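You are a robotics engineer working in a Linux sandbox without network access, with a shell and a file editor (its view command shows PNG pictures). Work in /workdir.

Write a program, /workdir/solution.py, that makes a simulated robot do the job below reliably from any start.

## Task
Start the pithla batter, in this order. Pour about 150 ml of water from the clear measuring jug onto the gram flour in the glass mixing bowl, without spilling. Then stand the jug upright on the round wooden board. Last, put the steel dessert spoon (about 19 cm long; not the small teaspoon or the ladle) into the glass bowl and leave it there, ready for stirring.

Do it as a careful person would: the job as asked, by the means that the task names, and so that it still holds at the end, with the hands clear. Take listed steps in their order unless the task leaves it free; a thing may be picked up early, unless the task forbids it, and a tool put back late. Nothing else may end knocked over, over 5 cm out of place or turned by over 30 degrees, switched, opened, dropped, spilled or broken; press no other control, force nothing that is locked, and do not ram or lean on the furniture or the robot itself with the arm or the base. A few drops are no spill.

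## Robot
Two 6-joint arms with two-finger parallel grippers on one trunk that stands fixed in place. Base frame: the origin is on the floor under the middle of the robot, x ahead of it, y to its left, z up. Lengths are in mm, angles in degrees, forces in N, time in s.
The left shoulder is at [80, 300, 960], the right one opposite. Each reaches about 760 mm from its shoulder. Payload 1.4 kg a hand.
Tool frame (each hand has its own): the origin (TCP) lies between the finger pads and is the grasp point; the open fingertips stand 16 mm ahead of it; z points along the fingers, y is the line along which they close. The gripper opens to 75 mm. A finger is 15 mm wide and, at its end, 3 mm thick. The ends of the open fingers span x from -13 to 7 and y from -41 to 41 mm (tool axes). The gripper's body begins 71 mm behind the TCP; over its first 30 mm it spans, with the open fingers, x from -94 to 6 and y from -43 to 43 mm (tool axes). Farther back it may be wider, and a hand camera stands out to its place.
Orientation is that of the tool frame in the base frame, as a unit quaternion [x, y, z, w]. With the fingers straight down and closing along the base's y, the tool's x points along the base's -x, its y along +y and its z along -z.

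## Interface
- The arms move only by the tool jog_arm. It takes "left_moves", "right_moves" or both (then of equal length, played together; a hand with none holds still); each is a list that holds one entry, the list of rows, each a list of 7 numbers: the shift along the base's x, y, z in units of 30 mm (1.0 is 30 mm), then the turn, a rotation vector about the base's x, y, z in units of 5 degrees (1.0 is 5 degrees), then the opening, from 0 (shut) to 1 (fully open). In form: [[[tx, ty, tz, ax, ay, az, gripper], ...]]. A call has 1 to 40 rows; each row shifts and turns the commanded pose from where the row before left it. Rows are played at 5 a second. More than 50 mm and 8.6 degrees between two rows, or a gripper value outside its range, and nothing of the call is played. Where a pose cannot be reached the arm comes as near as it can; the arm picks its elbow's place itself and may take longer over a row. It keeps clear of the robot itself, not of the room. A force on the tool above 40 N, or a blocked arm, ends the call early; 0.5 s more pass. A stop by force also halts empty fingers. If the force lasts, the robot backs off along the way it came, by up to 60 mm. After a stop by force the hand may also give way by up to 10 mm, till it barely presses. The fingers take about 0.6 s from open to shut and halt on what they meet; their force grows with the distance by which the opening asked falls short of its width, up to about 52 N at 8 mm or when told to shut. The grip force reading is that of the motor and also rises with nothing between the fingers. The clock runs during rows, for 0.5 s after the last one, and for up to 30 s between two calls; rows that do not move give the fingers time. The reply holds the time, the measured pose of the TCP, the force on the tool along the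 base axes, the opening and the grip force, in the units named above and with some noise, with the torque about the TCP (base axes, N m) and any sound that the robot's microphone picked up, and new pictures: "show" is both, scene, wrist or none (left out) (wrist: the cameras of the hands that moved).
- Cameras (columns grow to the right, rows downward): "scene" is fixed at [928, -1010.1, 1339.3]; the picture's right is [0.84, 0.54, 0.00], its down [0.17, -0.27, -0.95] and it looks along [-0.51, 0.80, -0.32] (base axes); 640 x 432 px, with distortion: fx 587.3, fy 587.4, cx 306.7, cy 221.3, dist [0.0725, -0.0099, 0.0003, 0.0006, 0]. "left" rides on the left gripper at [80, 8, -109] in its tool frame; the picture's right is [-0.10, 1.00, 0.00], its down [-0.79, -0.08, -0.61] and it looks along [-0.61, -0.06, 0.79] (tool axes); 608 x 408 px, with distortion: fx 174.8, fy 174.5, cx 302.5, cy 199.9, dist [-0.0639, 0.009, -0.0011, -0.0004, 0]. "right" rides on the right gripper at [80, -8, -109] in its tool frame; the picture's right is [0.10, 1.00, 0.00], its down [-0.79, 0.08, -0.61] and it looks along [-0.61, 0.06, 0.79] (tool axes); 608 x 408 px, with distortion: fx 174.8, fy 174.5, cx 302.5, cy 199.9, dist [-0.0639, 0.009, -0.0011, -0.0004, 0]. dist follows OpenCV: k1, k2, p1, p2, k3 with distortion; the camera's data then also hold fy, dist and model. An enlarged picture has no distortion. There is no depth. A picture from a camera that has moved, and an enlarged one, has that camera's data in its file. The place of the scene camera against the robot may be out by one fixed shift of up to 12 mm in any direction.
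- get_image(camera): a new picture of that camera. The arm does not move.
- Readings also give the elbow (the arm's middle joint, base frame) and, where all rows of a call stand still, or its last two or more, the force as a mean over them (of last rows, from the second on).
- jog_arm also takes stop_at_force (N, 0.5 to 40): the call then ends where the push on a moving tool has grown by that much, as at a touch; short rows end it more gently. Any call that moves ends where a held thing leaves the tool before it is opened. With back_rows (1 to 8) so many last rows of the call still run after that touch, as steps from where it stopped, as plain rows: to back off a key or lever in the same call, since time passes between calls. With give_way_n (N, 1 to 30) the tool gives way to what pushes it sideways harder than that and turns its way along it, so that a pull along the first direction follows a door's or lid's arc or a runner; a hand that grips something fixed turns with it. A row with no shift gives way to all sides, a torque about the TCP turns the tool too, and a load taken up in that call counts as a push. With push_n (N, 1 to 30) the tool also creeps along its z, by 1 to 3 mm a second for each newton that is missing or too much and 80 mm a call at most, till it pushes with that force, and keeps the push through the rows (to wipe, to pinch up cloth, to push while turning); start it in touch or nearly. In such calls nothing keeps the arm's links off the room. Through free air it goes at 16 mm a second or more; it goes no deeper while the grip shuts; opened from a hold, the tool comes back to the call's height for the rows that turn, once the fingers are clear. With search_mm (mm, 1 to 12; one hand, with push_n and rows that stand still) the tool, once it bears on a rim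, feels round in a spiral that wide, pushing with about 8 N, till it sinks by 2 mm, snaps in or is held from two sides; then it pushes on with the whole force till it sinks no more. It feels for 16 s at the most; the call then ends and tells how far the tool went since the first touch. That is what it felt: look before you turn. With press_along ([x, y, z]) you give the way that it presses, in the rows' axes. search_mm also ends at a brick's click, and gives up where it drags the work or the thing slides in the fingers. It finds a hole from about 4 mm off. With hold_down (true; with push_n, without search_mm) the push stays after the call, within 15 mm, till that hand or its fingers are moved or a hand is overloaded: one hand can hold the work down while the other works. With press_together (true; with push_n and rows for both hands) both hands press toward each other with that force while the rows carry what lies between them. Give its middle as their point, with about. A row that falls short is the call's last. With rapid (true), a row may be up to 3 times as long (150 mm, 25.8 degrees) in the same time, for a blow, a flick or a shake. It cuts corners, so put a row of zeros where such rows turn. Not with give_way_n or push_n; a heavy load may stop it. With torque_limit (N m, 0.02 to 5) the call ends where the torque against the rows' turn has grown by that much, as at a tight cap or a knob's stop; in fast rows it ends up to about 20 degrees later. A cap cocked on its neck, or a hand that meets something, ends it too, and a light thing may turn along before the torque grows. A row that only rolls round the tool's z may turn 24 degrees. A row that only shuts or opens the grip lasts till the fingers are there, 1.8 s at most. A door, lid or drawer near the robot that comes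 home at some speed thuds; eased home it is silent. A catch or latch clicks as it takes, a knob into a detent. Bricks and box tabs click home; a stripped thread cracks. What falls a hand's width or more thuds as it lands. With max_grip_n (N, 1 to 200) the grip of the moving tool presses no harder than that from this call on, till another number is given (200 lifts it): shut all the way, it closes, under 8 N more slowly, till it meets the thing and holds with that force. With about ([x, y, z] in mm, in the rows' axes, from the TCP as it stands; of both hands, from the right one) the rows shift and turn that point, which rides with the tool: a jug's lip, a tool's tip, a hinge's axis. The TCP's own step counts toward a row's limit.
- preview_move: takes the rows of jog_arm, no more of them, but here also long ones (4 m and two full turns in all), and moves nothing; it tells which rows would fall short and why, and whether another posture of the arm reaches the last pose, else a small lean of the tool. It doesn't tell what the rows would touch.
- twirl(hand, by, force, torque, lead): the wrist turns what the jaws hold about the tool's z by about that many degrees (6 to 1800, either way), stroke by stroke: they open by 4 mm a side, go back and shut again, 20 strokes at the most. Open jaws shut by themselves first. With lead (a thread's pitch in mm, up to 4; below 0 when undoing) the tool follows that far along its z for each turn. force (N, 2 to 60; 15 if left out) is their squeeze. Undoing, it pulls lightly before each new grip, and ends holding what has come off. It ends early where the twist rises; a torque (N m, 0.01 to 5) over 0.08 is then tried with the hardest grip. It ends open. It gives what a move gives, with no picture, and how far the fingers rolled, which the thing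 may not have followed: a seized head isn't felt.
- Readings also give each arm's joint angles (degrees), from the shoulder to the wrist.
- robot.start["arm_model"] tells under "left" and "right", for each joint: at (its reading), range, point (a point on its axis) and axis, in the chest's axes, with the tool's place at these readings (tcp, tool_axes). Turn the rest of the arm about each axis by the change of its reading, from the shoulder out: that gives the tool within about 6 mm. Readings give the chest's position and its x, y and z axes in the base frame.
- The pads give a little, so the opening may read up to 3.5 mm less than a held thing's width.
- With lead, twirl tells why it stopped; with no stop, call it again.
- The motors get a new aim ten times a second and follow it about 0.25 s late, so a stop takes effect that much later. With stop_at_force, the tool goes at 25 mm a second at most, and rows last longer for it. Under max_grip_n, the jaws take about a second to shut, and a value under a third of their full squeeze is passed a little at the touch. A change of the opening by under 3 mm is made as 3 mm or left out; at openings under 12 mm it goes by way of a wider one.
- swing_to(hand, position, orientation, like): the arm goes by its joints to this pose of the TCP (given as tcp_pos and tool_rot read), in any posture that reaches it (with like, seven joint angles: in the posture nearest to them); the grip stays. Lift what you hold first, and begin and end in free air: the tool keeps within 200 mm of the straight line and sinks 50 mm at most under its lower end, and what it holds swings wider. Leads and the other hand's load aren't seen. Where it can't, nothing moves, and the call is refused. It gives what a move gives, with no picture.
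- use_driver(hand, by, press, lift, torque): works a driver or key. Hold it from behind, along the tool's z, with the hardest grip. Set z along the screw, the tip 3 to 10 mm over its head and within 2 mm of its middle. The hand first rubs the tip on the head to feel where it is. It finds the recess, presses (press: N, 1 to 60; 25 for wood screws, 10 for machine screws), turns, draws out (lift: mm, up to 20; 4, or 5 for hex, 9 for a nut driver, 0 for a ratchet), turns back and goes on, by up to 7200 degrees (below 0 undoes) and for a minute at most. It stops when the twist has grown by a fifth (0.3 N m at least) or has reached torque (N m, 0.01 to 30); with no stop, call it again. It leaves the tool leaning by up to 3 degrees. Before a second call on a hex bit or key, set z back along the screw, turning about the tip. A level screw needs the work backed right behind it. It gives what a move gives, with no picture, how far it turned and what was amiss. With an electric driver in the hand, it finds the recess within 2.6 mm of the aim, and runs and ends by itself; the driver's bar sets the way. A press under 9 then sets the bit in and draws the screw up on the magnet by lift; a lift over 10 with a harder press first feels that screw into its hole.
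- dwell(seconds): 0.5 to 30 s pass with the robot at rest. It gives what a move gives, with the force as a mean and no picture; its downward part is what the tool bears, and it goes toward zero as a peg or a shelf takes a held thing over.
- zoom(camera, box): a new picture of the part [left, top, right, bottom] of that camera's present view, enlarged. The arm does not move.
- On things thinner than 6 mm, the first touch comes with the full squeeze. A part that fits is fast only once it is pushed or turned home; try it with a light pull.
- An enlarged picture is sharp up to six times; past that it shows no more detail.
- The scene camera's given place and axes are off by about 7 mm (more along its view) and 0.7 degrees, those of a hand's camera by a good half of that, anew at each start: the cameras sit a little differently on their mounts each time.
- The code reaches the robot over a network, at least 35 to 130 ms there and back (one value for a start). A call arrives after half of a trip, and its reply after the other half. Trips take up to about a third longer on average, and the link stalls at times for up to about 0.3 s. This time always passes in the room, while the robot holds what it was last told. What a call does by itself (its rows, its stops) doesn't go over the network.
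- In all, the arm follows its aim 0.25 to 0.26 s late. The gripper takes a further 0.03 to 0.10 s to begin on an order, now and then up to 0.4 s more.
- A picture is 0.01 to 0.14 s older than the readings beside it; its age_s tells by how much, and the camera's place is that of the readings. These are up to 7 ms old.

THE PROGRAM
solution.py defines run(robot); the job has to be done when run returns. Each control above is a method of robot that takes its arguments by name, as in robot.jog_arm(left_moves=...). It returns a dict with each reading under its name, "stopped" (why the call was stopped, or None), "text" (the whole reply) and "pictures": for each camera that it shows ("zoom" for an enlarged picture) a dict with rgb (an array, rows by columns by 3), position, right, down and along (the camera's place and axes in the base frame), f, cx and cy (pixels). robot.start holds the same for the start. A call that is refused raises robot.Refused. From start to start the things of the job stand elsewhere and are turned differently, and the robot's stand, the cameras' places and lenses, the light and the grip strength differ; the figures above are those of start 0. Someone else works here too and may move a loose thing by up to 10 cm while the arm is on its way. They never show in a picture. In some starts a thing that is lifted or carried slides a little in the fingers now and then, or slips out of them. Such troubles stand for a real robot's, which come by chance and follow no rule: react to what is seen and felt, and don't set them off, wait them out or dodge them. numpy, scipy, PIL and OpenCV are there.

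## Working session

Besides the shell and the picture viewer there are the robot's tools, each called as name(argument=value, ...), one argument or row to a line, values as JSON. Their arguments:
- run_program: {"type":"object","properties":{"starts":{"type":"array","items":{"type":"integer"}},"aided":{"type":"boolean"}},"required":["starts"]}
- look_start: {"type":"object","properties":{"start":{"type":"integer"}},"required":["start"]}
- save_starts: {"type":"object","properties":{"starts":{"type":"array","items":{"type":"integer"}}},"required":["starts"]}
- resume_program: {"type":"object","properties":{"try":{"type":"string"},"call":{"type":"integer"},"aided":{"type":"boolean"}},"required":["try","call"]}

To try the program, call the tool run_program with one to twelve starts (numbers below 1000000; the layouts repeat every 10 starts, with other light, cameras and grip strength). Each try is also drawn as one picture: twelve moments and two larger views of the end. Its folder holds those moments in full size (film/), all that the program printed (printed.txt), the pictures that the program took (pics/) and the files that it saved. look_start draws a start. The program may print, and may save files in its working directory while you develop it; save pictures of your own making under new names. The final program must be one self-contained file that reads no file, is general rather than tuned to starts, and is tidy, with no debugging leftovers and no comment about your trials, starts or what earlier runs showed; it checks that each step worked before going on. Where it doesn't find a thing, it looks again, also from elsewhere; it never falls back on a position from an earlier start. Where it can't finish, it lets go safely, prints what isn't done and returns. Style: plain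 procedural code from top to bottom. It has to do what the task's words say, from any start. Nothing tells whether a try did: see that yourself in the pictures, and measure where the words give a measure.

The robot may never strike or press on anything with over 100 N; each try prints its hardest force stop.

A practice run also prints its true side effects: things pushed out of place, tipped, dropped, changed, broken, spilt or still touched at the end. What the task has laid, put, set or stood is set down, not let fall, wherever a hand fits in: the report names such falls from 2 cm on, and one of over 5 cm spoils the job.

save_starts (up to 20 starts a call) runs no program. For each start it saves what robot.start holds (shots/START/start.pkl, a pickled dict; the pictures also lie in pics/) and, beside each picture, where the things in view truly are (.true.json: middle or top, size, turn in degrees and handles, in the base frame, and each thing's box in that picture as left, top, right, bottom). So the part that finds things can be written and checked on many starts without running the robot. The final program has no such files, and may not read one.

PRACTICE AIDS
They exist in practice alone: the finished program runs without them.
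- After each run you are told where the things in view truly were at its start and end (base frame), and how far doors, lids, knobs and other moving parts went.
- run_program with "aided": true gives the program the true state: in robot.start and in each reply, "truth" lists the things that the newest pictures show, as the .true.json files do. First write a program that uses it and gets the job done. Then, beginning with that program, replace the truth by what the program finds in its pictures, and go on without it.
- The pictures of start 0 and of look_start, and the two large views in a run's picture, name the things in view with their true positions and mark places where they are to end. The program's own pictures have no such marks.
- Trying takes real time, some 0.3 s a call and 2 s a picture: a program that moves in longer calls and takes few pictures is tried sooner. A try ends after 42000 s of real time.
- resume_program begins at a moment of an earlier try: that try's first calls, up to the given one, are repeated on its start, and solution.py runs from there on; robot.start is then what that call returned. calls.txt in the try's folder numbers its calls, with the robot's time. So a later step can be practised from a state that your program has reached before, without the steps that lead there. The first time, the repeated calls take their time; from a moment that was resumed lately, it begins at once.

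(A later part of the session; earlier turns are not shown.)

```bash
cd /workdir && cat dev/p4*.py
```

```text
# The jug. It is held by its wall, with one finger inside the rim.

def rim_grasp(angle, way):
    """The hand's pose in the jug's frame: at this angle from the handle, the fingers pointing along the rim one way or the other."""
    return shift(55 * heading(angle) + 123 * UP) @ pointing(angle + 88 * way, 40) @ about("z", 2.5 * way)


def rim_grasps():
    """All grasps clear of spout and handle. The first is the one to pour with: the camera then faces the scale."""
    return np.array([rim_grasp(angle * way, way) for way in (1, -1) for angle in (-38, -53, -68, -83, -98, -113, 80, 93, 106, 120)])


def before_grasp(pose):
    """Where the open hand waits, up and back from a rim grasp."""
    return shift(56 * UP - 30 * heading(azimuth(pose[..., :3, 2]))) @ pose


def strain(room):
    """The cost of working this close to the arm's limits, where handling the jug once more costs 1."""
    return (np.maximum(22 - room, 0) / 10) ** 2 + 20 * (room < 4)


def grasp_cost(arm, poses):
    aloft = np.max([room_at(arm, shift([-pull, 0, CARRY]) @ poses) for pull in (0, 60, 120)], 0)
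    return strain(np.min([room_at(arm, poses), room_at(arm, before_grasp(poses)), room_at(arm, shift(30 * UP) @ poses), aloft + 4], 0))


def pouring(bowl, bearing, tilt):
    """The jug's pose when tilted toward a bearing: the spout over the bowl's middle, the wall just clear of its rim."""
    short = np.interp(tilt, (30, 45, 52), (75, 22, 10))
    height = np.interp(tilt, (30, 40, 50, 60, 70, 80), (200, 178, 150, 131, 117, 110))
    return shift([bowl[0], bowl[1], COUNTER + height]) @ about("z", bearing + 180) @ shift([short, 0, 0]) @ about("y", -tilt) @ shift(-SPOUT)


def pour_bearing(arm, grasp, bowl):
    """The direction to pour in that suits the arm best, and its cost."""
    bearings = np.arange(60, 166, 5.0)
    room = np.min([room_at(arm, pouring(bowl, bearings, tilt) @ grasp) for tilt in (35, 45, 55, 62, 69)], 0)
    costs = strain(room) + ((bearings - 100) / 70) ** 2
    return bearings[costs.argmin()], costs.min()


def stands(things):
    """Poses in which the jug may be stood: on the board, and on the free counter between bowl and board.
    Gives them with their costs, and with which of them are on the board."""
    bowl, board, jug = things["bowl"], things["board"], place_of(things["jug"])
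    on_line = bowl + np.outer(np.arange(175, 400, 25.0), unit((board - bowl) * [1, 1, 0]))
    places = np.concatenate([[board], on_line, [jug], (on_line + jug) / 2]) * [1, 1, 0] + COUNTER * UP
    places[0, 2] += BOARD_TOP
    poses = (shift(places)[:, None] @ about("z", np.arange(0, 360, 12.0))).reshape(-1, 4, 4)
    middle, handle, on_board = place_of(poses), place_of(poses @ shift([95, 0, 0])), poses[:, 2, 3] > COUNTER
    from_bowl = np.minimum(flat_distance(middle, bowl) - 58, flat_distance(handle, bowl) - 12) - BOWL_RADIUS
    from_board = np.minimum(flat_distance(middle, board) - 52, flat_distance(handle, board)) - BOARD_RADIUS
    gap = np.minimum(from_bowl, np.where(on_board, 40, from_board + 10))
    handle_to_the_back = np.maximum(poses[:, 0, 0] - 0.4, 0)
    return poses, (np.maximum(40 - gap, 0) / 30) ** 2 + 20 * (gap < 18) + (handle_to_the_back / 0.3) ** 2, on_board


def plan(arms, things, poured):
    """Costs to the end of the jug's part: for each arm and grasp as the jug stands now, and for each stand that it may be put in.
    Also tells for which arms the first grasp is for pouring."""
    grasps, (poses, squeeze, on_board) = rim_grasps(), stands(things)
    there = np.array([grasp_cost(arm, poses @ grasps[:, None]) for arm in arms])
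    here = np.array([grasp_cost(arm, things["jug"] @ grasps) for arm in arms])
    rest = np.where(on_board, 0, np.inf)
    for _ in range(2):
        onward = 1 + (there + squeeze + rest).min(2)
        rest = np.minimum(rest, (there + onward[..., None]).min((0, 1)))
    onward = 1 + (there + squeeze + rest).min(2)
    pours = np.zeros(onward.shape, bool)
    if not poured:
        to_pour = onward[:, 0] + [pour_bearing(arm, grasps[0], things["bowl"])[1] for arm in arms]
        rest = np.where(on_board, np.inf, (there[:, 0] + to_pour[:, None]).min(0))
        onward = 1 + (there + squeeze + rest).min(2)
        pours[:, 0] = to_pour <= onward[:, 0]
        onward[:, 0] = np.minimum(onward[:, 0], to_pour)
    which, grasp = np.unravel_index((here + onward).argmin(), here.shape)
    return {"arm": which, "grasp": grasps[grasp], "pours": pours[which, grasp], "cost": (here + onward).min(),
            "stands": poses, "rest": squeeze + rest, "on_board": on_board}


def see_jug(arm, expected):
    """The pose of the standing jug, from close by."""
    wide = look(arm)
    jug, match = follow_jug(enlarge(arm, wide, place_outline(wide, jug_outline, expected)[0]), expected, 70 * UP, (9, 9, 5, 0.3, 0.3, 5))
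    if match < 0.4 or flat_distance(place_of(jug), place_of(expected)) > 28:
        raise RuntimeError("the jug was not where it was expected")
    return jug


def in_hand(arm):
    return hand_pose(arm) @ np.linalg.inv(arm["grasp"])


def held_jug(arm):
    """Looks at the jug in the hand and, if it shows well, renews the grasp, as it may have slid. Gives the view, or else None."""
    wide = look(arm)
    view = enlarge(arm, wide, place_outline(wide, jug_outline, in_hand(arm))[0])
    jug, match = best_of(follow_jug(view, in_hand(arm) @ shift(-slid * UP), place_of(arm["grasp"]), (3, 3, 4, 4, 4, 5.0)) for slid in (0, 8))
    if match < 0.47:
        return None
    arm["grasp"] = np.linalg.inv(jug) @ hand_pose(arm)
    return view


def pick_jug(arm, jug, grasp):
    arm["opening"] = 0.7
    swing(arm, raised(arm, before_grasp(jug @ grasp), 45))
    jug = see_jug(arm, jug)
    move(arm, before_grasp(jug @ grasp), 15)
    settle(arm, before_grasp(jug @ grasp), 4, 1.5)
    jug = see_jug(arm, jug)
    move(arm, jug @ grasp, 10)
    settle(arm, jug @ grasp, 2.5, 1, 25)
    if not 3 < grip(arm, 0.0) < 10:
        raise RuntimeError("the fingers did not close on the jug's wall")
    arm.update(held="jug", grasp=grasp, stand=jug)
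    move(arm, shift(35 * UP) @ jug @ grasp, 7)
    held_jug(arm)
    carry_jug(arm)


def carry_jug(arm):
    """Brings the jug upright to carrying height over its stand."""
    end = raised(arm, arm["stand"] @ arm["grasp"], CARRY)
    play(arm, as_read(arm, straight(in_hand(arm), end @ np.linalg.inv(arm["grasp"]), 14, 3.5) @ arm["grasp"]))
    settle(arm, end, 8, 2)


def bring_jug(arms, arm, watcher, things, poured):
    """Brings the jug close over the best stand. Gives False, with the jug aloft, if the board or the bowl has been moved meanwhile."""
    step = plan(arms, things, poured)
    arm["stand"] = step["stands"][np.argmin(grasp_cost(arm, step["stands"] @ arm["grasp"]) + step["rest"])]
    carry_jug(arm)
    held_jug(arm)
    if any([has_moved(watcher, things, name) for name in ("board", "bowl")]):
        return False
    move(arm, shift(30 * UP) @ arm["stand"] @ arm["grasp"], 10, 2.5)
    if has_moved(watcher, things, "board"):
        carry_jug(arm)
        return False
    return True


def set_jug_down(arm):
    held_jug(arm)
    settle(arm, shift(20 * UP) @ arm["stand"] @ arm["grasp"], 4, 1)
    if not touch_down(arm, 45, 15):
        raise RuntimeError("the jug met nothing to stand on")
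    arm["held"] = None
    grip(arm, 0.6)
    move(arm, before_grasp(hand_pose(arm)), 10)


def measure_water(arm):
    """The middle one of three readings of the scale."""
    amounts = []
    for _ in range(6):
        play(arm, [], still=4)
        view = held_jug(arm)
        amounts += water_in(view, in_hand(arm)) if view else []
        if len(amounts) == 3:
            return np.median(amounts)
    raise RuntimeError("the water line could not be read")


def tilt_of(jug):
    return np.degrees(np.arccos(jug[2, 2]))


def read_tilt(arm):
    """The jug's tilt by the joints' readings alone: it is some degrees off, but by the same amount while the jug doesn't slide."""
    return tilt_of(read_pose(arm) @ np.linalg.inv(rim_grasps()[0]))


def tilt_beyond_reading(arm):
    held_jug(arm)
    return tilt_of(in_hand(arm)) - read_tilt(arm)


def hold_of(arm):
    """How the jug sits in the fingers. The grip narrows as the curved wall slides out of it."""
    return np.array([arm["grasp"][2, 3], grip_width(arm)])


def has_slid(arm, hold):
    return (np.abs(hold_of(arm) - hold) > [4.5, 0.35]).any()


def creep(arm, aim, goal):
    """Tips the jug in small steps up to a read tilt, unless it slides."""
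    hold = hold_of(arm)
    for _ in range(40):
        missing, tilt = goal - read_tilt(arm), tilt_of(in_hand(arm))
        if missing < 0.15 or has_slid(arm, hold):
            break
        play(arm, [aim(tilt + np.clip(missing / 2, 0.25, 1.5)) @ np.linalg.inv(aim(tilt)) @ read_pose(arm)])


def tip_jug(arm, watcher, things, left, missing, before):
    """Tips the jug over the bowl, lets it run and brings it back. With the tilt and hold of the stage before, it pours all
    that is missing; going by the pictures alone, it stays short of that. Gives the tilt and hold of this stage, or None."""
    def aim(tilt):
        return pouring(things["bowl"], bearing, tilt) @ arm["grasp"]

    if has_moved(watcher, things, "bowl"):
        before = None
    bearing, _ = pour_bearing(arm, rim_grasps()[0], things["bowl"])
    first, last = np.interp([left, left - missing + min(35, 0.55 * missing)], KEPT, KEPT_TILT) - [5, 0]
    swing(arm, aim(35), 14, 3.5)
    try:
        for tilt in np.linspace(35, first, 4)[1:]:
            move(arm, aim(tilt), 8, 2)
        beyond = tilt_beyond_reading(arm)
        settle(arm, aim(first), 5, 1)
        if has_moved(watcher, dict(things), "bowl"):
            return None
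        if before and not has_slid(arm, before["hold"]):
            goal = before["tilt"] + missing / ML_PER_DEGREE
        else:
            for short in (2.5, 1.0):
                creep(arm, aim, 0.15 * read_tilt(arm) + 0.85 * (last - short - beyond))
                beyond = max(beyond, tilt_beyond_reading(arm))
            goal = 0.15 * read_tilt(arm) + 0.85 * (last - beyond)
        hold = hold_of(arm)
        creep(arm, aim, goal)
        play(arm, [], still=18)
        return {"tilt": read_tilt(arm), "hold": hold}
    finally:
        if arm["held"]:
            play(arm, [as_read(arm, aim(tilt)) for tilt in np.linspace(tilt_of(in_hand(arm)), 35, 12)[1:]])
            swing(arm, raised(arm, arm["stand"] @ arm["grasp"], CARRY), 14, 3.5)


def pour(arm, watcher, things, water):
    """Pours in stages and reads the scale in between. Stops early, for a new grasp, if the jug has slid too far."""
    before = None
    for stage in range(7):
        left = measure_water(arm)
        water["poured"] = water.setdefault("full", left) - left
        if water["poured"] >= ENOUGH or stage == 6 or (stage and (arm["grasp"][2, 3] > 138 or grip_width(arm) < 4.2)):
            return
        before = tip_jug(arm, watcher, things, left, WANTED - water["poured"], before)


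def handle_jug(arms, things, water):
    """Takes the jug up once: to pour, to stand it on the board, or to stand it so that one of these can be done.
    Gives whether the jug's part was already finished."""
    things["board"] = place_of(find(arms, "board", {}, things.get("board")))
    things["bowl"] = place_of(find(arms[::-1], "bowl", {}, things.get("bowl")))
    things["jug"] = find(arms, "jug", things)
    if water["poured"] >= ENOUGH and flat_distance(place_of(things["jug"]), things["board"]) < 50:
        return True
    step = plan(arms, things, water["poured"] >= ENOUGH)
    arm, watcher = arms[step["arm"]], arms[1 - step["arm"]]
    if step["pours"]:
        seen = spot(arm, "bowl", things["bowl"], 132, 132, {})
        things["bowl"] = things["bowl"] if seen is None else place_of(seen)
    pick_jug(arm, things["jug"], step["grasp"])
    if step["pours"]:
        pour(arm, watcher, things, water)
    for _ in range(4):
        if bring_jug(arms, arm, watcher, things, water["poured"] >= ENOUGH):
            set_jug_down(arm)
            go_home(arm)
            return False
    raise RuntimeError("the board and the bowl would not stay in their places")
```

```bash
cd /workdir && cat dev/p3_find.py dev/p6_run.py
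```

```text
# Finding the things. Each finder gives the best pose among some places on the counter, and how well it matches.

def places_in(view, middle, half_x, half_y, others):
    """A grid of places on the counter as far as the view shows them: on top of the board and off the bowl, if those are among the others."""
    x, y = np.meshgrid(np.arange(-half_x, half_x + 1, 4.0), np.arange(-half_y, half_y + 1, 4.0))
    places = np.stack([x.ravel() + middle[0], y.ravel() + middle[1], np.full(x.size, COUNTER)], 1)
    if "board" in others:
        places[flat_distance(places, others["board"]) < BOARD_RADIUS, 2] += BOARD_TOP
    if "bowl" in others:
        places = places[flat_distance(places, others["bowl"]) > 115]
    pixels = project(view, places + 30 * UP)
    return places[((pixels > 0) & (pixels < view["rgb"].shape[1::-1])).all(1)]


def facing_eye(view, places):
    """For each place, the transposed frame whose x points to the camera."""
    return about("z", -azimuth(view["eye"] - places))[..., :3, :3]


def round_match(view, outline, places, blur):
    """How well a round thing's outline matches when it stands at each of the places."""
    middle, frames = places.mean(0), facing_eye(view, places)
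    shape = outline(facing_eye(view, middle) @ (view["eye"] - middle))
    edges = blurred(view["edges"], blur * pixels_per_mm(view, middle))
    return outline_match(view, places[:, None] + shape[:, 0] @ frames, shape[:, 1] @ frames, edges).mean(1)


def contrast(view, image, places, inner, outer):
    """By what share the image is brighter at the inner points round each place than at the outer ones."""
    frames = facing_eye(view, places)
    high, low = (sample(image, project(view, places[:, None] + points[:, 0] @ frames)).mean(1) for points in (inner, outer))
    return (high - low) / (high + low + 20)


def lightness(view):
    return blurred(view["rgb"].astype(np.float32).mean(2), 1.0)


def best_round(view, outline, places, scores, count, apart):
    trials = shift(places[best_places(places, scores, count, apart)])
    return best_of(fit_outline(view, outline, pose, (8, 8, 4, 0.3, 0.3, 0), (3, 2, 1.5, 1, 0.7)) for pose in trials)


def board_in(view, places):
    colour = blurred(view["rgb"].astype(np.float32), 1.0)
    wood = np.maximum(colour[..., 0] - colour[..., 2], 0)
    filled = np.minimum(contrast(view, wood, places, arc(95, BOARD_TOP, count=16), arc(150, 0, count=16)) / 0.4, 1)
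    scores = round_match(view, board_outline, places, 2.0) + filled
    pose, match = best_round(view, board_outline, places, scores, 2, 10)
    return pose, match * filled[scores.argmax()]


def bowl_in(view, places):
    flour = contrast(view, lightness(view), places, arc(38, 22, 80, 280, 12), arc(70, 55, 110, 250, 12))
    filled = np.minimum(flour / 0.2, 1)
    scores = round_match(view, bowl_outline, places, 2.0) + 0.5 * filled
    pose, match = best_round(view, bowl_outline, places, scores, 3, 6)
    return pose, match * filled[scores.argmax()]


def fit_spoon(view, pose, freedom, widths):
    return best_of(fit_outline(view, lambda eye: spoon_outline(eye, face), pose, freedom, widths) for face in (1, -1))


def spoon_in(view, places):
    """Starts from where a map of the counter is bright along the spoon's length and dark all round it."""
    corner, turns, scores = places.min(0), about("z", np.arange(0, 360, 3.0)), []
    x, y = np.meshgrid(*(np.arange(-190, size + 191, 2.0) for size in np.ptp(places, axis=0)[:2]), indexing="ij")
    light = sample(np.log(lightness(view) + 10), project(view, corner + np.dstack([x, y, np.full(x.shape, 10)])))
    light, (rows, cols) = cv2.dilate(light, np.ones((3, 3), np.uint8)), np.array(x.shape) - 190
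    for way in turns:
        marks = np.rint(spoon_marks() @ way[:2, :2].T / 2).astype(int) + 95
        pairs = np.array([[light[i:i + rows:2, j:j + cols:2] for i, j in pair] for pair in marks])
        bright = np.clip((pairs[:, 0] - pairs[:, 1]) / 0.6, 0, 1)
        sides = np.minimum(bright[:8], bright[8:16])
        scores.append(0.45 * sides[:6].mean(0) + 0.2 * sides[6:].mean(0) + 0.25 * bright[16:18].min(0) + 0.1 * bright[18])
    row, col, _ = np.rint((places - corner) / 4).astype(int).T
    scores, fits = np.array(scores)[:, row, col], []
    for k in best_places(places, scores.max(0), 4, 10):
        pose, match = fit_spoon(view, shift(places[k]) @ turns[scores[:, k].argmax()], (8, 8, 4, 5, 0.5, 4), (3, 2, 1.5, 1, 0.7))
        fits.append((pose, match * scores[:, k].max() ** 2))
    return best_of(fits)


def handle_on_rim(view, bowl):
    """How well both edges of the spoon's handle show, leaning from the flour over the bowl's rim in any direction."""
    bowl, _ = bowl_in(view, places_in(view, bowl, 24, 24, {}))
    rim = np.array([arc(radius, height, count=180)[:, 0] for radius in range(76, 95, 2) for height in (74, 78, 82)])
    cv2.polylines(view["edges"], project(view, carry_points(bowl, rim)).astype(np.int32), True, (0, 0), 3)
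    rests = np.array([shift([along, across, 15]) @ about("y", np.degrees(np.arctan2(66, along + np.sqrt(80 ** 2 - across ** 2))) - 2.7)
                      for along in range(-16, 41, 8) for across in range(-24, 25, 6)])
    trials = (bowl @ about("z", np.arange(0, 360, 2.0))[:, None] @ rests).reshape(-1, 4, 4)
    edges, matches = blurred(view["edges"], 0.4 * pixels_per_mm(view, place_of(bowl))), []
    for trial in trials[np.argsort(-cloud_match(view, handle_outline(None), trials, 0.7))[:12]]:
        pose, _ = fit_outline(view, handle_outline, trial, (3, 4, 4, 10, 2, 3), (2, 1.5, 1, 0.7))
        matches.append(outline_match(view, *place_outline(view, handle_outline, pose), edges).reshape(2, -1).min(0).mean())
    return max(matches)


def jug_in(view, places):
    """The jug by its round outline alone; the pose says nothing of its handle yet."""
    return best_round(view, jug_round, places, round_match(view, jug_round, places, 1.8), 6, 10)


def redness(view):
    """Thin red print, 0 to 1."""
    image = blurred(view["rgb"].astype(np.float32), 1.0)
    red = (image[..., 0] - image[..., 1] - np.maximum(image[..., 1] - image[..., 2], 0)) / (image.sum(2) + 60)
    return np.clip((np.minimum(red, cv2.morphologyEx(red, cv2.MORPH_TOPHAT, np.ones((11, 11), np.uint8))) - 0.008) / 0.03, 0, 1)


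def turned_jug(view, pose, turns):
    """The jug turned by whichever of these angles its spout, handle and red scale speak for, and the lead over unlike angles."""
    scale, fits, votes = pixels_per_mm(view, carry_points(pose, 70 * UP)), [], []
    edges = blurred(view["edges"], 0.5 * scale)
    red = blurred(cv2.dilate(redness(view), np.ones((max(int(4 * scale) | 1, 3), 3), np.uint8)), 0.7 * scale)
    for trial in pose @ about("z", turns):
        trial, _ = fit_outline(view, lambda eye: np.concatenate([jug_rim(), jug_body(eye, 10)]), trial, (3, 3, 3, 0.3, 0.3, 0), (1.5, 0.8))
        match = outline_match(view, *place_outline(view, lambda eye: np.concatenate([jug_rim(), jug_handle(eye)]), trial), edges)
        printed = sample(red, project(view, carry_points(trial, jug_print()))).mean()
        fits.append(trial)
        votes.append(2 * match[:72].mean() + 0.5 * match[31:41].mean() + match[72:].mean() + 2 * printed)
    best = np.argmax(votes)
    unlike = np.abs((turns - turns[best] + 180) % 360 - 180) > 25
    return fits[best], votes[best] - np.max(votes, where=unlike, initial=0)


def follow_jug(view, pose, pivot, freedom):
    """The jug near where it is expected, and how well its outline matches. Tries a cloud of poses, shifted and turned about a pivot,
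    and narrows it round those that fit the edges and the red scale best."""
    def moved(steps):
        return pose @ shift(pivot + steps[..., :3]) @ turn(steps[..., 3:]) @ shift(-pivot)

    scale, dice = pixels_per_mm(view, carry_points(pose, 70 * UP)), np.random.default_rng(0)
    from_red = cv2.distanceTransform((redness(view) < 0.5).astype(np.uint8), cv2.DIST_L2, 3) / scale
    middle, spread = np.zeros(6), np.diag(np.square(freedom))
    for blur in np.geomspace(3.5, 0.3, 12):
        steps = dice.multivariate_normal(middle, spread, 400)
        trials = moved(steps)
        red = sample(np.exp(-0.3 * (from_red / blur) ** 2).astype(np.float32), project(view, carry_points(trials, jug_print())))
        shape = jug_outline(carry_points(np.linalg.inv(moved(middle)), view["eye"]))
        best = steps[np.argsort(-cloud_match(view, shape, trials, blur) - 0.5 * red.mean(1))[:32]]
        middle, spread = best.mean(0), 1.4 * np.cov(best.T)
    return moved(middle), outline_match(view, *place_outline(view, jug_outline, moved(middle))).mean()


def water_in(view, jug):
    """The millilitres in the upright jug, by the water line against the scale, in a list that is empty if the line doesn't show."""
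    levels = np.arange(10, 110, 0.2)
    lines = water_line(levels, jug[2, :3])
    match = outline_match(view, carry_points(jug, lines[..., 0, :]), lines[..., 1, :] @ jug[:3, :3].T).mean(1)
    match = np.convolve(match, np.array([1, 2, 3, 4, 3, 2, 1]) / 16, "same")
    return [np.interp(levels[match.argmax()], (JUG_FLOOR,) + TICKS, 125 * np.arange(9))] if match.max() > 0.38 else []


def around(pose, radius, height):
    """Points on an upright cylinder round a thing."""
    return carry_points(pose, np.concatenate([arc(radius, 0.0, count=12), arc(radius, height, count=12)])[:, 0])


def spot(arm, name, middle, half_x, half_y, others, share=1.0):
    """Looks for a thing from where the hand is: guesses in the wide view, each checked in an enlarged one. Gives its pose or None.
    A share of the usual match will do where the thing may be partly hidden."""
    finder, enough, radius, height = {"board": (board_in, 0.7, 135, 22), "bowl": (bowl_in, 0.55, 115, 80),
                                      "jug": (jug_in, 0.52, 115, 144), "spoon": (spoon_in, 0.72, 170, 15)}[name]
    wide, best = look(arm), (None, 0.0, None)
    places = places_in(wide, middle, half_x, half_y, others)
    for _ in range(3):
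        if len(places) < 10 or best[1] > enough:
            break
        guess, _ = finder(wide, places)
        view = enlarge(arm, wide, around(guess, radius, height))
        near = places_in(view, place_of(guess), 20, 20, others)
        if len(near):
            best = best_of([best, finder(view, near) + (view,)])
        places = places[flat_distance(places, place_of(guess)) > 40]
    pose, match, view = best
    if match <= share * enough:
        return None
    pose, lead = turned_jug(view, pose, np.arange(0, 360, 4.0)) if name == "jug" else (pose, 1)
    return pose if lead > 0.3 else None


def viewpoint(arm, target, aside):
    """A pose from which the hand's camera looks down at a target, from so many degrees to the side of the shoulder."""
    bearing = azimuth(target - arm["shoulder"]) + aside
    eyes = target - np.outer(np.arange(380, 700, 20.0), pointing(bearing, 45)[:3, 2])
    eyes[:, 2] = np.minimum(eyes[:, 2], 1200)
    trials = shift(eyes) @ pointing(bearing, 58) @ shift(-arm["eye"])
    room = np.where(arm["sign"] * trials[:, 1, 3] > -60, room_at(arm, trials), 0)
    return trials[np.argmax(room > 10)] if room.max() > 10 else home(arm)


def find(arms, name, others, last=None):
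    """Searches for a thing from the hands' home, first round where it was last seen, then all over the counter and from other places.
    The hands end at home."""
    for arm in arms if last is not None else []:
        pose = spot(arm, name, last, 132, 132, others, 0.8)
        if pose is not None:
            return pose
    for across, aside in ((None, 0), (450, -25), (60, 0), (330, 0), (100, 25), (250, -45)):
        for arm in arms:
            if across is not None:
                swing(arm, viewpoint(arm, np.array([530, across * arm["sign"], COUNTER]), aside * arm["sign"]))
            pose = spot(arm, name, (540, 180 * arm["sign"]), 220, 580, others)
            if across is not None:
                go_home(arm)
            if pose is not None:
                return pose
    raise RuntimeError(f"the {name} was not found")


def has_moved(watcher, things, name):
    """Has a hand look whether the bowl or the board has been moved, and notes its new place."""
    seen = spot(watcher, name, things[name], 132, 132, {}, 0.7)
    moved = seen is not None and flat_distance(place_of(seen), things[name]) > 35
    if moved:
        things[name] = place_of(seen)
    return moved


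# The job.

def let_go(arm):
    """Puts what the hand holds down where it last stood or was to stand, and takes the hand home."""
    if arm["held"]:
        swing(arm, raised(arm, arm["stand"] @ arm["grasp"], CARRY), 14, 3.5)
        move(arm, shift(30 * UP) @ arm["stand"] @ arm["grasp"], 10, 2.5)
        touch_down(arm, 70, 15)
        arm["held"] = None
    grip(arm, 0.45)
    go_home(arm)


def keep_trying(arms, step, tries):
    """Repeats a step until it gives that it is done. After a mishap the hands let go, and the step looks at everything anew."""
    for _ in range(tries):
        try:
            for arm in arms:
                if np.linalg.norm(difference(hand_pose(arm), home(arm))[0]) > 60:
                    let_go(arm)
            if step():
                return True
        except (RuntimeError, ValueError, arms[0]["robot"].Refused) as mishap:
            print(f"Trying again, because {mishap}.")
    return False


def run(robot):
    arms, things, water = [new_arm(robot, "right"), new_arm(robot, "left")], {}, {"poured": 0.0}
    for arm in arms:
        keep_trying(arms, lambda: check_mount(arm), 2)
    if not keep_trying(arms, lambda: handle_jug(arms, things, water), 14):
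        print(f"Not done: {water['poured']:.0f} ml are poured; the jug was not seen on the board, and the spoon is not in the bowl.")
    elif not keep_trying(arms, lambda: handle_spoon(arms, things), 8):
        print("Not done: the spoon was not seen in the bowl.")
    else:
        print(f"Done: {water['poured']:.0f} ml are poured, the jug stands on the board and the spoon is in the bowl.")
    keep_trying(arms, lambda: True, 3)
```

```bash
cd /workdir && cat dev/p5_spoon.py dev/wrap.py dev/sol_wrap.py dev/brief.sh dev/rj.py dev/ed.py
```

```text
# The spoon. It is pinched across its handle, with the fingertips on the counter.

def hand_points():
    """Points on the part-open fingers, and points on the gripper's body and the camera, in the hand's frame."""
    fingers = [[x, side * (19 + 0.0045 * depth ** 2), 16 - depth] for depth in np.linspace(0, 70, 6)
               for x in np.linspace(7, -8 - 0.9 * depth, 4) for side in (-1, 0, 1)]
    body = itertools.product(np.linspace(6, -94, 6), np.linspace(-43, 43, 5), (-71, -101))
    camera = itertools.product((30, 62, 98), (-26, 0, 26), (-95, -127))
    return np.array(fingers), np.array([*body, *camera])


def clearance(poses, bowl):
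    """How far the hand at each pose keeps from the bowl, and its body and camera from the counter."""
    fingers, body = hand_points()
    points = carry_points(poses, np.concatenate([fingers, body]))
    out, height = flat_distance(points, bowl), points[..., 2] - COUNTER
    wall = zip((45, 58, 64, 68, 72, 75, 78, 80, 86, 92), (5, 20, 30, 40, 50, 60, 70, 80, 80, 80))
    from_wall = np.min([np.hypot(out - radius, height - level) for radius, level in wall], 0)
    return np.minimum(from_wall.min(-1), height[..., len(fingers):].min(-1) - 7)


def crowding(gap):
    return (np.maximum(22 - gap, 0) / 8) ** 2 + 20 * (gap < 8)


def spoon_grasps():
    """Pinches along the handle, with the fingers pitched toward the scoop or away from it. Where the handle arches up from
    the counter they may also lean sideways. Also gives which of them are sure enough to carry the spoon by."""
    ways = np.array(list(itertools.product((-52, -66, -82, -110, -140), (0, 180), (45, 50, *range(55, 126, 10)), range(-36, 37, 12))), float)
    along, bearing, pitch, lean = ways[np.abs(ways[:, 3]) <= np.interp(ways[:, 0], (-110, -82, -66), (0, 12, 36))].T
    arch = np.interp(along, (-82, -52), (11, 15)) * np.tan(np.radians(lean))
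    height = 16 * np.sin(np.radians(pitch)) + 8 * np.abs(np.cos(np.radians(pitch)))
    grasps = shift(np.stack([along, arch, 0 * arch], 1)) @ about("x", lean) @ shift(np.outer(height, UP)) @ pointing(bearing, pitch)
    return grasps, (along > -100) & (np.abs(lean) < 15) & (np.abs(pitch - 85) < 35)


def laying(arm, grasp, bowl):
    """The best way to lay the held spoon in the bowl: its pose over the bowl, its pose with the scoop on the flour, and the cost."""
    ways = np.array(list(itertools.product(range(0, 360, 15), (33, 42), (0, -15, 15, -30, 30), (0, -25))), float)
    bearing, slope, roll, flatter = ways.T
    scoops = shift([bowl[0], bowl[1], COUNTER + 17]) @ about("z", bearing) @ shift([16, 0, 0])
    rests = scoops @ about("y", slope) @ about("x", roll)
    overs = shift(105 * UP) @ scoops @ about("y", slope + flatter) @ about("x", roll)
    costs = crowding(clearance(rests @ grasp, bowl)) + strain(room_at(arm, rests @ grasp)) + strain(room_at(arm, overs @ grasp) + 4)
    costs += (roll / 30) ** 2 + (slope - 33) / 30
    return overs[costs.argmin()], rests[costs.argmin()], costs.min()


def plan_spoon(arms, spoon, bowl):
    """The arm and the grasp to take the spoon with, and whether it can be carried so, or has to be drawn to a better place."""
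    grasps, sure = spoon_grasps()
    poses, drawing = spoon @ grasps, 10.0
    gap = np.min([clearance(lifted(poses, height), bowl) for height in (0, 12, 25, 40, 55, 70, 85)], 0)
    low, halfway, high = (np.array([room_at(arm, lifted(poses, height)) for arm in arms]) for height in (0, 55, 110))
    costs = strain(np.minimum(low, halfway + 2)) + np.minimum(strain(high + 4), 3)
    costs += crowding(gap) + np.where(sure, 12, 5) * np.abs(grasps[:, 2, 1])
    onward = np.full(costs.shape, drawing)
    for which, k in zip(*np.unravel_index(np.where(sure, costs, np.inf).argsort(None)[:40], costs.shape)):
        onward[which, k] = min(laying(arms[which], grasps[k], bowl)[2], drawing)
    which, k = np.unravel_index((costs + onward).argmin(), costs.shape)
    if costs[which, k] >= 20:
        raise RuntimeError("no hand can get at the spoon")
    return which, grasps[k], onward[which, k] < drawing


def see_spoon(arm, expected):
    """The pose of the spoon on the counter, from close by."""
    wide = look(arm)
    view = enlarge(arm, wide, around(expected @ shift([-63, 0, 0]), 110, 15))
    spoon, match = fit_spoon(view, expected, (12, 12, 3, 0.3, 0.3, 4), (8, 6, 4, 3, 2, 1.5, 1, 0.7))
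    if match < 0.5 or flat_distance(place_of(spoon), place_of(expected)) > 18:
        raise RuntimeError("the spoon was not where it was expected")
    return spoon


def pinch_spoon(arm, watcher, things, spoon, grasp):
    arm["opening"] = 0.45 - 0.25 * abs(grasp[2, 1])
    swing(arm, raised(arm, spoon @ grasp, 120))
    if has_moved(watcher, things, "bowl"):
        raise RuntimeError("the bowl was moved")
    lower_finger = 14 * abs(grasp[2, 1])
    for above in (lifted(grasp, 45), shift(12 * UP) @ lifted(grasp, lower_finger)):
        spoon = see_spoon(arm, spoon)
        move(arm, lifted(spoon @ above, 10), 12)
        settle(arm, spoon @ above, 3, 1.5, 35)
    if not touch_down(arm, 30, 9):
        raise RuntimeError("the fingers did not find the counter")
    play(arm, [shift(6 * UP) @ read_pose(arm)])
    if not 0.7 < grip(arm, 0.0) < 15:
        raise RuntimeError("the fingers did not close on the spoon's handle")
    arm.update(held="spoon", grasp=grasp, stand=spoon)


def draw_spoon(arm, bowl):
    """Slides the pinched spoon over the counter, away from the bowl if it is near that or else toward the robot, and lets go."""
    pinched = arm["stand"] @ arm["grasp"]
    way = place_of(pinched) - bowl if flat_distance(place_of(pinched), bowl) < 190 else arm["shoulder"] - place_of(pinched)
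    arm["stand"] = shift(60 * heading(azimuth(way))) @ arm["stand"]
    move(arm, lifted(pinched, 20), 6)
    move(arm, lifted(arm["stand"] @ arm["grasp"], 8), 8)
    touch_down(arm, 30, 6)
    arm["held"] = None
    grip(arm, 0.32)


def lay_spoon(arm, watcher, things):
    move(arm, lifted(arm["stand"] @ arm["grasp"], 45), 8)
    move(arm, raised(arm, arm["stand"] @ arm["grasp"], 125), 15)
    for _ in range(3):
        over, rest, _ = laying(arm, arm["grasp"], things["bowl"])
        swing(arm, over @ arm["grasp"], 20, 5)
        look(arm)
        settle(arm, over @ arm["grasp"], 6, 2.5)
        if not has_moved(watcher, things, "bowl"):
            break
    move(arm, shift(26 * UP) @ rest @ arm["grasp"], 8, 2.5)
    settle(arm, shift(16 * UP) @ rest @ arm["grasp"], 4, 2, 35)
    touch_down(arm, 30, 9)
    arm["held"] = None
    grip(arm, 0.4)
    move(arm, hand_pose(arm) @ shift([0, 0, -25]), 6)
    move(arm, shift(40 * UP) @ hand_pose(arm), 10)


def spoon_is_in(arms, bowl):
    """Looks steeply down into the bowl for the spoon, with the nearer hand and if need be with the other."""
    for arm in sorted(arms, key=lambda each: flat_distance(each["shoulder"], bowl)):
        above = shift(bowl) @ about("z", azimuth(bowl - arm["shoulder"])) @ shift([0, 0, 205]) @ pointing(0, 58)
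        trials = shift(np.outer(np.arange(45, 400, 15.0), -heading(azimuth(bowl - arm["shoulder"])))) @ above
        swing(arm, trials[np.argmax(room_at(arm, trials) > 12)])
        match = handle_on_rim(enlarge(arm, look(arm), around(shift(bowl), 115, 100)), bowl)
        go_home(arm)
        if match > 0.33:
            return True
    return False


def handle_spoon(arms, things):
    """Takes the spoon up once: to lay it in the bowl, or to draw it to a better place. Gives whether it was in there already."""
    things["bowl"] = place_of(find(arms[::-1], "bowl", {}, things.get("bowl")))
    spoon = spot(arms[1], "spoon", (540, 180), 220, 580, {})
    if spoon is None or flat_distance(place_of(spoon), things["bowl"]) < BOWL_RADIUS:
        if spoon_is_in(arms, things["bowl"]):
            return True
        spoon = find(arms[::-1], "spoon", {})
    which, grasp, sure = plan_spoon(arms, spoon, things["bowl"])
    arm, watcher = arms[which], arms[1 - which]
    pinch_spoon(arm, watcher, things, spoon, grasp)
    if sure:
        lay_spoon(arm, watcher, things)
    else:
        draw_spoon(arm, things["bowl"])
    go_home(arm)
    return False
"""development wrapper: logs selected functions of main against the truth"""
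import sys,importlib.util,os,shutil,traceback
import numpy as np
from spy import *
def go(robot,entry=None):
    shutil.copy('/workdir/dev/main.py','main_used.py')
    import main as M
    R=Spy(robot);last={}
    NAMES={'jug':'measuring jug','bowl':'glass mixing bowl','board':'round rolling board','spoon':'spoon'}
    def now(): return '%3d %5.1f'%(R.n,next((c[2]['time'] for c in R.calls[::-1] if 'time' in c[2]),0))
    def tp(name):
        t=R.truth.get(NAMES[name])
        if not t: return None
        p=M.shift([*t['centre'][:2],850])@M.about('z',t['yaw'])
        return p@M.shift([{'jug':-13.5,'spoon':63}.get(name,0),0,0])
    def vs(name,p):
        t=tp(name);s='(%.0f,%.0f,%.0f)%.0f'%(*p[:3,3],M.azimuth(p[:3,0]))
        return s if t is None else s+' d(%.0f,%.0f)%.0f'%(*(p-t)[:2,3],(M.azimuth(p[:3,0])-M.azimuth(t[:3,0])+180)%360-180 if name in('jug','spoon') else 0)
    def hook(name,after=None,before=None):
        if not hasattr(M,name): return
        f=getattr(M,name)
        def safe(h,*a,**k):
            try: h(*a,**k)
            except Exception: log('HOOKERR',name,traceback.format_exc()[-300:])
        def g(*a,**k):
            if before: safe(before,*a,**k)
            r=f(*a,**k)
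            if after: safe(after,r,*a,**k)
            return r
        setattr(M,name,g)
    sc=[]
    for n in ('board_in','bowl_in','jug_in','spoon_in'): hook(n,lambda r,*a:sc.append('%.2f'%r[1]))
    hook('turned_jug',lambda r,v,p,t:len(t)>50 and sc.append('lead%.2f'%r[1]))
    hook('spot',lambda r,arm,name,*a:log(now(),'spot',arm['side'][0],name,' '.join(sc),None if r is None else vs(name,r)),lambda *a:sc.clear())
    hook('follow_jug',lambda r,*a:last.setdefault('m',[]).append(r[1]))
    hook('see_jug',lambda r,*a:log(now(),'see_jug %.2f'%max(last['m']),vs('jug',r)),lambda *a:last.update(m=[]))
    def held(r,arm):
        t=R.truth.get(NAMES['jug']);G=arm['grasp'];j=M.in_hand(arm)
        log(now(),'held %.2f tilt %.1f'%(max(last['m']),M.tilt_of(j)),'(%s)'%t['tilt'] if t else '','read %.1f w%.1f'%(M.read_tilt(arm),M.grip_width(arm)),'G r%.0f a%.0f z%.0f'%(np.hypot(*G[:2,3]),M.azimuth(G[:3,3]),G[2,3]),'az%.0f p%.0f'%(M.azimuth(G[:3,2]),-np.degrees(np.arcsin(G[2,2]))),'tip',M.carry_points(j,M.SPOUT).round(),('dc %s'%(M.carry_points(j,[13.5,0,72])-t['centre']).round()) if t else '')
    hook('held_jug',held,lambda *a:last.update(m=[]))
    hook('water_in',lambda r,*a:log('   water',np.round(r)))
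    hook('measure_water',lambda r,*a:log(now(),'WATER %.0f'%r))
    hook('creep',lambda r,arm,aim,goal:log(now(),'creep goal %.2f read %.2f tilt %.1f w%.1f'%(goal,M.read_tilt(arm),M.tilt_of(M.in_hand(arm)),M.grip_width(arm))))
    hook('tip_jug',lambda r,arm,w,th,left,missing,before:log(now(),'TIPPED left %.0f missing %.0f'%(left,missing),before and '%.2f'%before['tilt'],'->',r and '%.2f'%r['tilt'],r and r['hold']))
    hook('pick_jug',None,lambda arm,j,g:log(now(),'PICK',arm['side'],'a%.0f'%M.azimuth(g[:3,3]),'az %.0f'%M.azimuth((j@g)[:3,2]),'room %.0f'%M.room_at(arm,j@g)))
    hook('set_jug_down',None,lambda arm:log(now(),'SET',arm['side'],arm['stand'][:3,3].round(),'%.0f'%M.azimuth(arm['stand'][:3,0])))
    hook('grip',lambda r,arm,o:o==0 and log(now(),'grip %.1f'%r))
    hook('touch_down',lambda r,arm,*a:log(now(),'touch',r,'from %.0f to %.0f'%(last['z'],M.hand_pose(arm)[2,3]),'thing z %.0f'%M.in_hand(arm)[2,3] if arm['held'] else '',M.reading(arm,'ft_force'),'w%.1f'%M.grip_width(arm)),lambda arm,*a:last.update(z=M.hand_pose(arm)[2,3]))
    hook('see_spoon',lambda r,arm,*a:log(now(),'see_spoon %.2f'%max(last['fs']),vs('spoon',r)),lambda *a:last.update(fs=[]))
    hook('pinch_spoon',None,lambda arm,w,th,s,g:log(now(),'PICK spoon',arm['side'],'a%.0f lean%.0f'%(g[0,3],np.degrees(np.arcsin(g[2,1]))),g[:3,2].round(2).tolist(),'room %.0f'%M.room_at(arm,s@g),'clear %.0f'%min(M.clearance(M.lifted((s@g)[None],h),th['bowl'])[0] for h in range(0,90,10))))
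    hook('draw_spoon',lambda r,*a:log(now(),'DREW',{k:v for k,v in R.truth.get('spoon',{}).items() if k in('centre','tilt','yaw')}))
    hook('laying',lambda r,*a:last.update(lay=r))
    hook('lay_spoon',lambda r,*a:log(now(),'LAID bearing %.0f cost %.1f'%(M.azimuth(last['lay'][1][:3,0]),last['lay'][2]),{k:v for k,v in R.truth.get('spoon',{}).items() if k in('centre','tilt','yaw')}))
    hook('fit_spoon',lambda r,*a:last.setdefault('fs',[]).append(r[1]))
    hook('handle_on_rim',lambda r,*a:log(now(),'SPOON_IS_IN %.2f'%r))
    def settled(r,arm,pose,*a):
        o,w=M.difference(M.hand_pose(arm),pose)
        if np.linalg.norm(o)>8 or np.linalg.norm(w)>2.5: log('   unsettled',o,w)
    hook('settle',settled)
    M.print=lambda *a:(log(now(),'PRINT',*a),print(*a))
    seen={}
    note=R.note
    def note2(r):
        note(r)
        for n in ('bowl','board','spoon','jug'):
            t=R.truth.get(NAMES[n])
            if t:
                if n in seen and np.linalg.norm(np.subtract(seen[n],t['centre']))>8 and not any(isinstance(a,dict) and a['held']==n for a in last.get('arms',[])) and abs(t['centre'][2]-seen[n][2])<3: log(now(),'MOVED',n,seen[n],t['centre'])
                seen[n]=t['centre']
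    R.note=note2
    hook('check_mount',lambda r,arm:log(now(),'mount',arm['side'],r,arm['mount']))
    hook('new_arm',lambda r,*a:last.setdefault('arms',[]).append(r))
    try: (entry or M.run)(R)
    except BaseException: log('CRASH',traceback.format_exc());raise
    finally: R.save()
import sys; sys.path.insert(0,'/workdir/dev')
import wrap
def run(robot): wrap.go(robot)
# brief.sh RUNPREFIX : one block per start
for d in /workdir/runs/$1_start*; do echo "== ${d##*/}"; grep -E "PRINT|WATER|TIPPED|PICK|SET|MOVED|CRASH|HOOKERR|STOP|LAID|IS_IN|DREW|None$|unsettled" $d/log.txt | grep -vE "joint 4 at its end|spot l spoon.*None" | sed "s/Trying again, because//; s/{'centre': //; s/'//g; s/\.0,/,/g" | cut -c1-${2:-110}; done
import sys,pickle,numpy as np
C=pickle.load(open(sys.argv[1]+'/calls.pkl','rb'));s=sys.argv[2];a,b=int(sys.argv[3]),int(sys.argv[4])
for i in range(a,b+1):
    n,k,r=C[i-1]
    if n!='jog_arm' or s+'_moves' not in k: continue
    rows=np.array(k[s+'_moves'][0]);t=[x for x in r.get('truth') or [] if x['name']=='measuring jug']
    print(i,r['time'],len(rows),(rows[:,:3].sum(0)*30).round().astype(int),(rows[:,3:6].sum(0)*5).round().astype(int),np.round(r[s+'_tcp_pos']).astype(int),np.round(r[s+'_joint angles']).astype(int),r[s+'_grip_width'],np.round(r[s+'_ft_force']).astype(int),(t[0]['centre'],t[0]['tilt']) if t else '',[l[-110:] for l in r['text'].split('\n') if 'reach' in l or 'stopped' in l])
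def sub(f,a,b):
    s=open(f).read();assert s.count(a)==1,(f,a,s.count(a));open(f,'w').write(s.replace(a,b))
def defn(f,name,new):
    """replaces a top-level function"""
    import re
    s=open(f).read();a=s.index('def %s('%name);m=re.search(r'\n\n\n(?=def |# )',s[a:]);b=a+m.start() if m else len(s.rstrip('\n'))
    open(f,'w').write(s[:a]+new.strip('\n')+s[b:] if new else s[:a]+s[b+3:])
```

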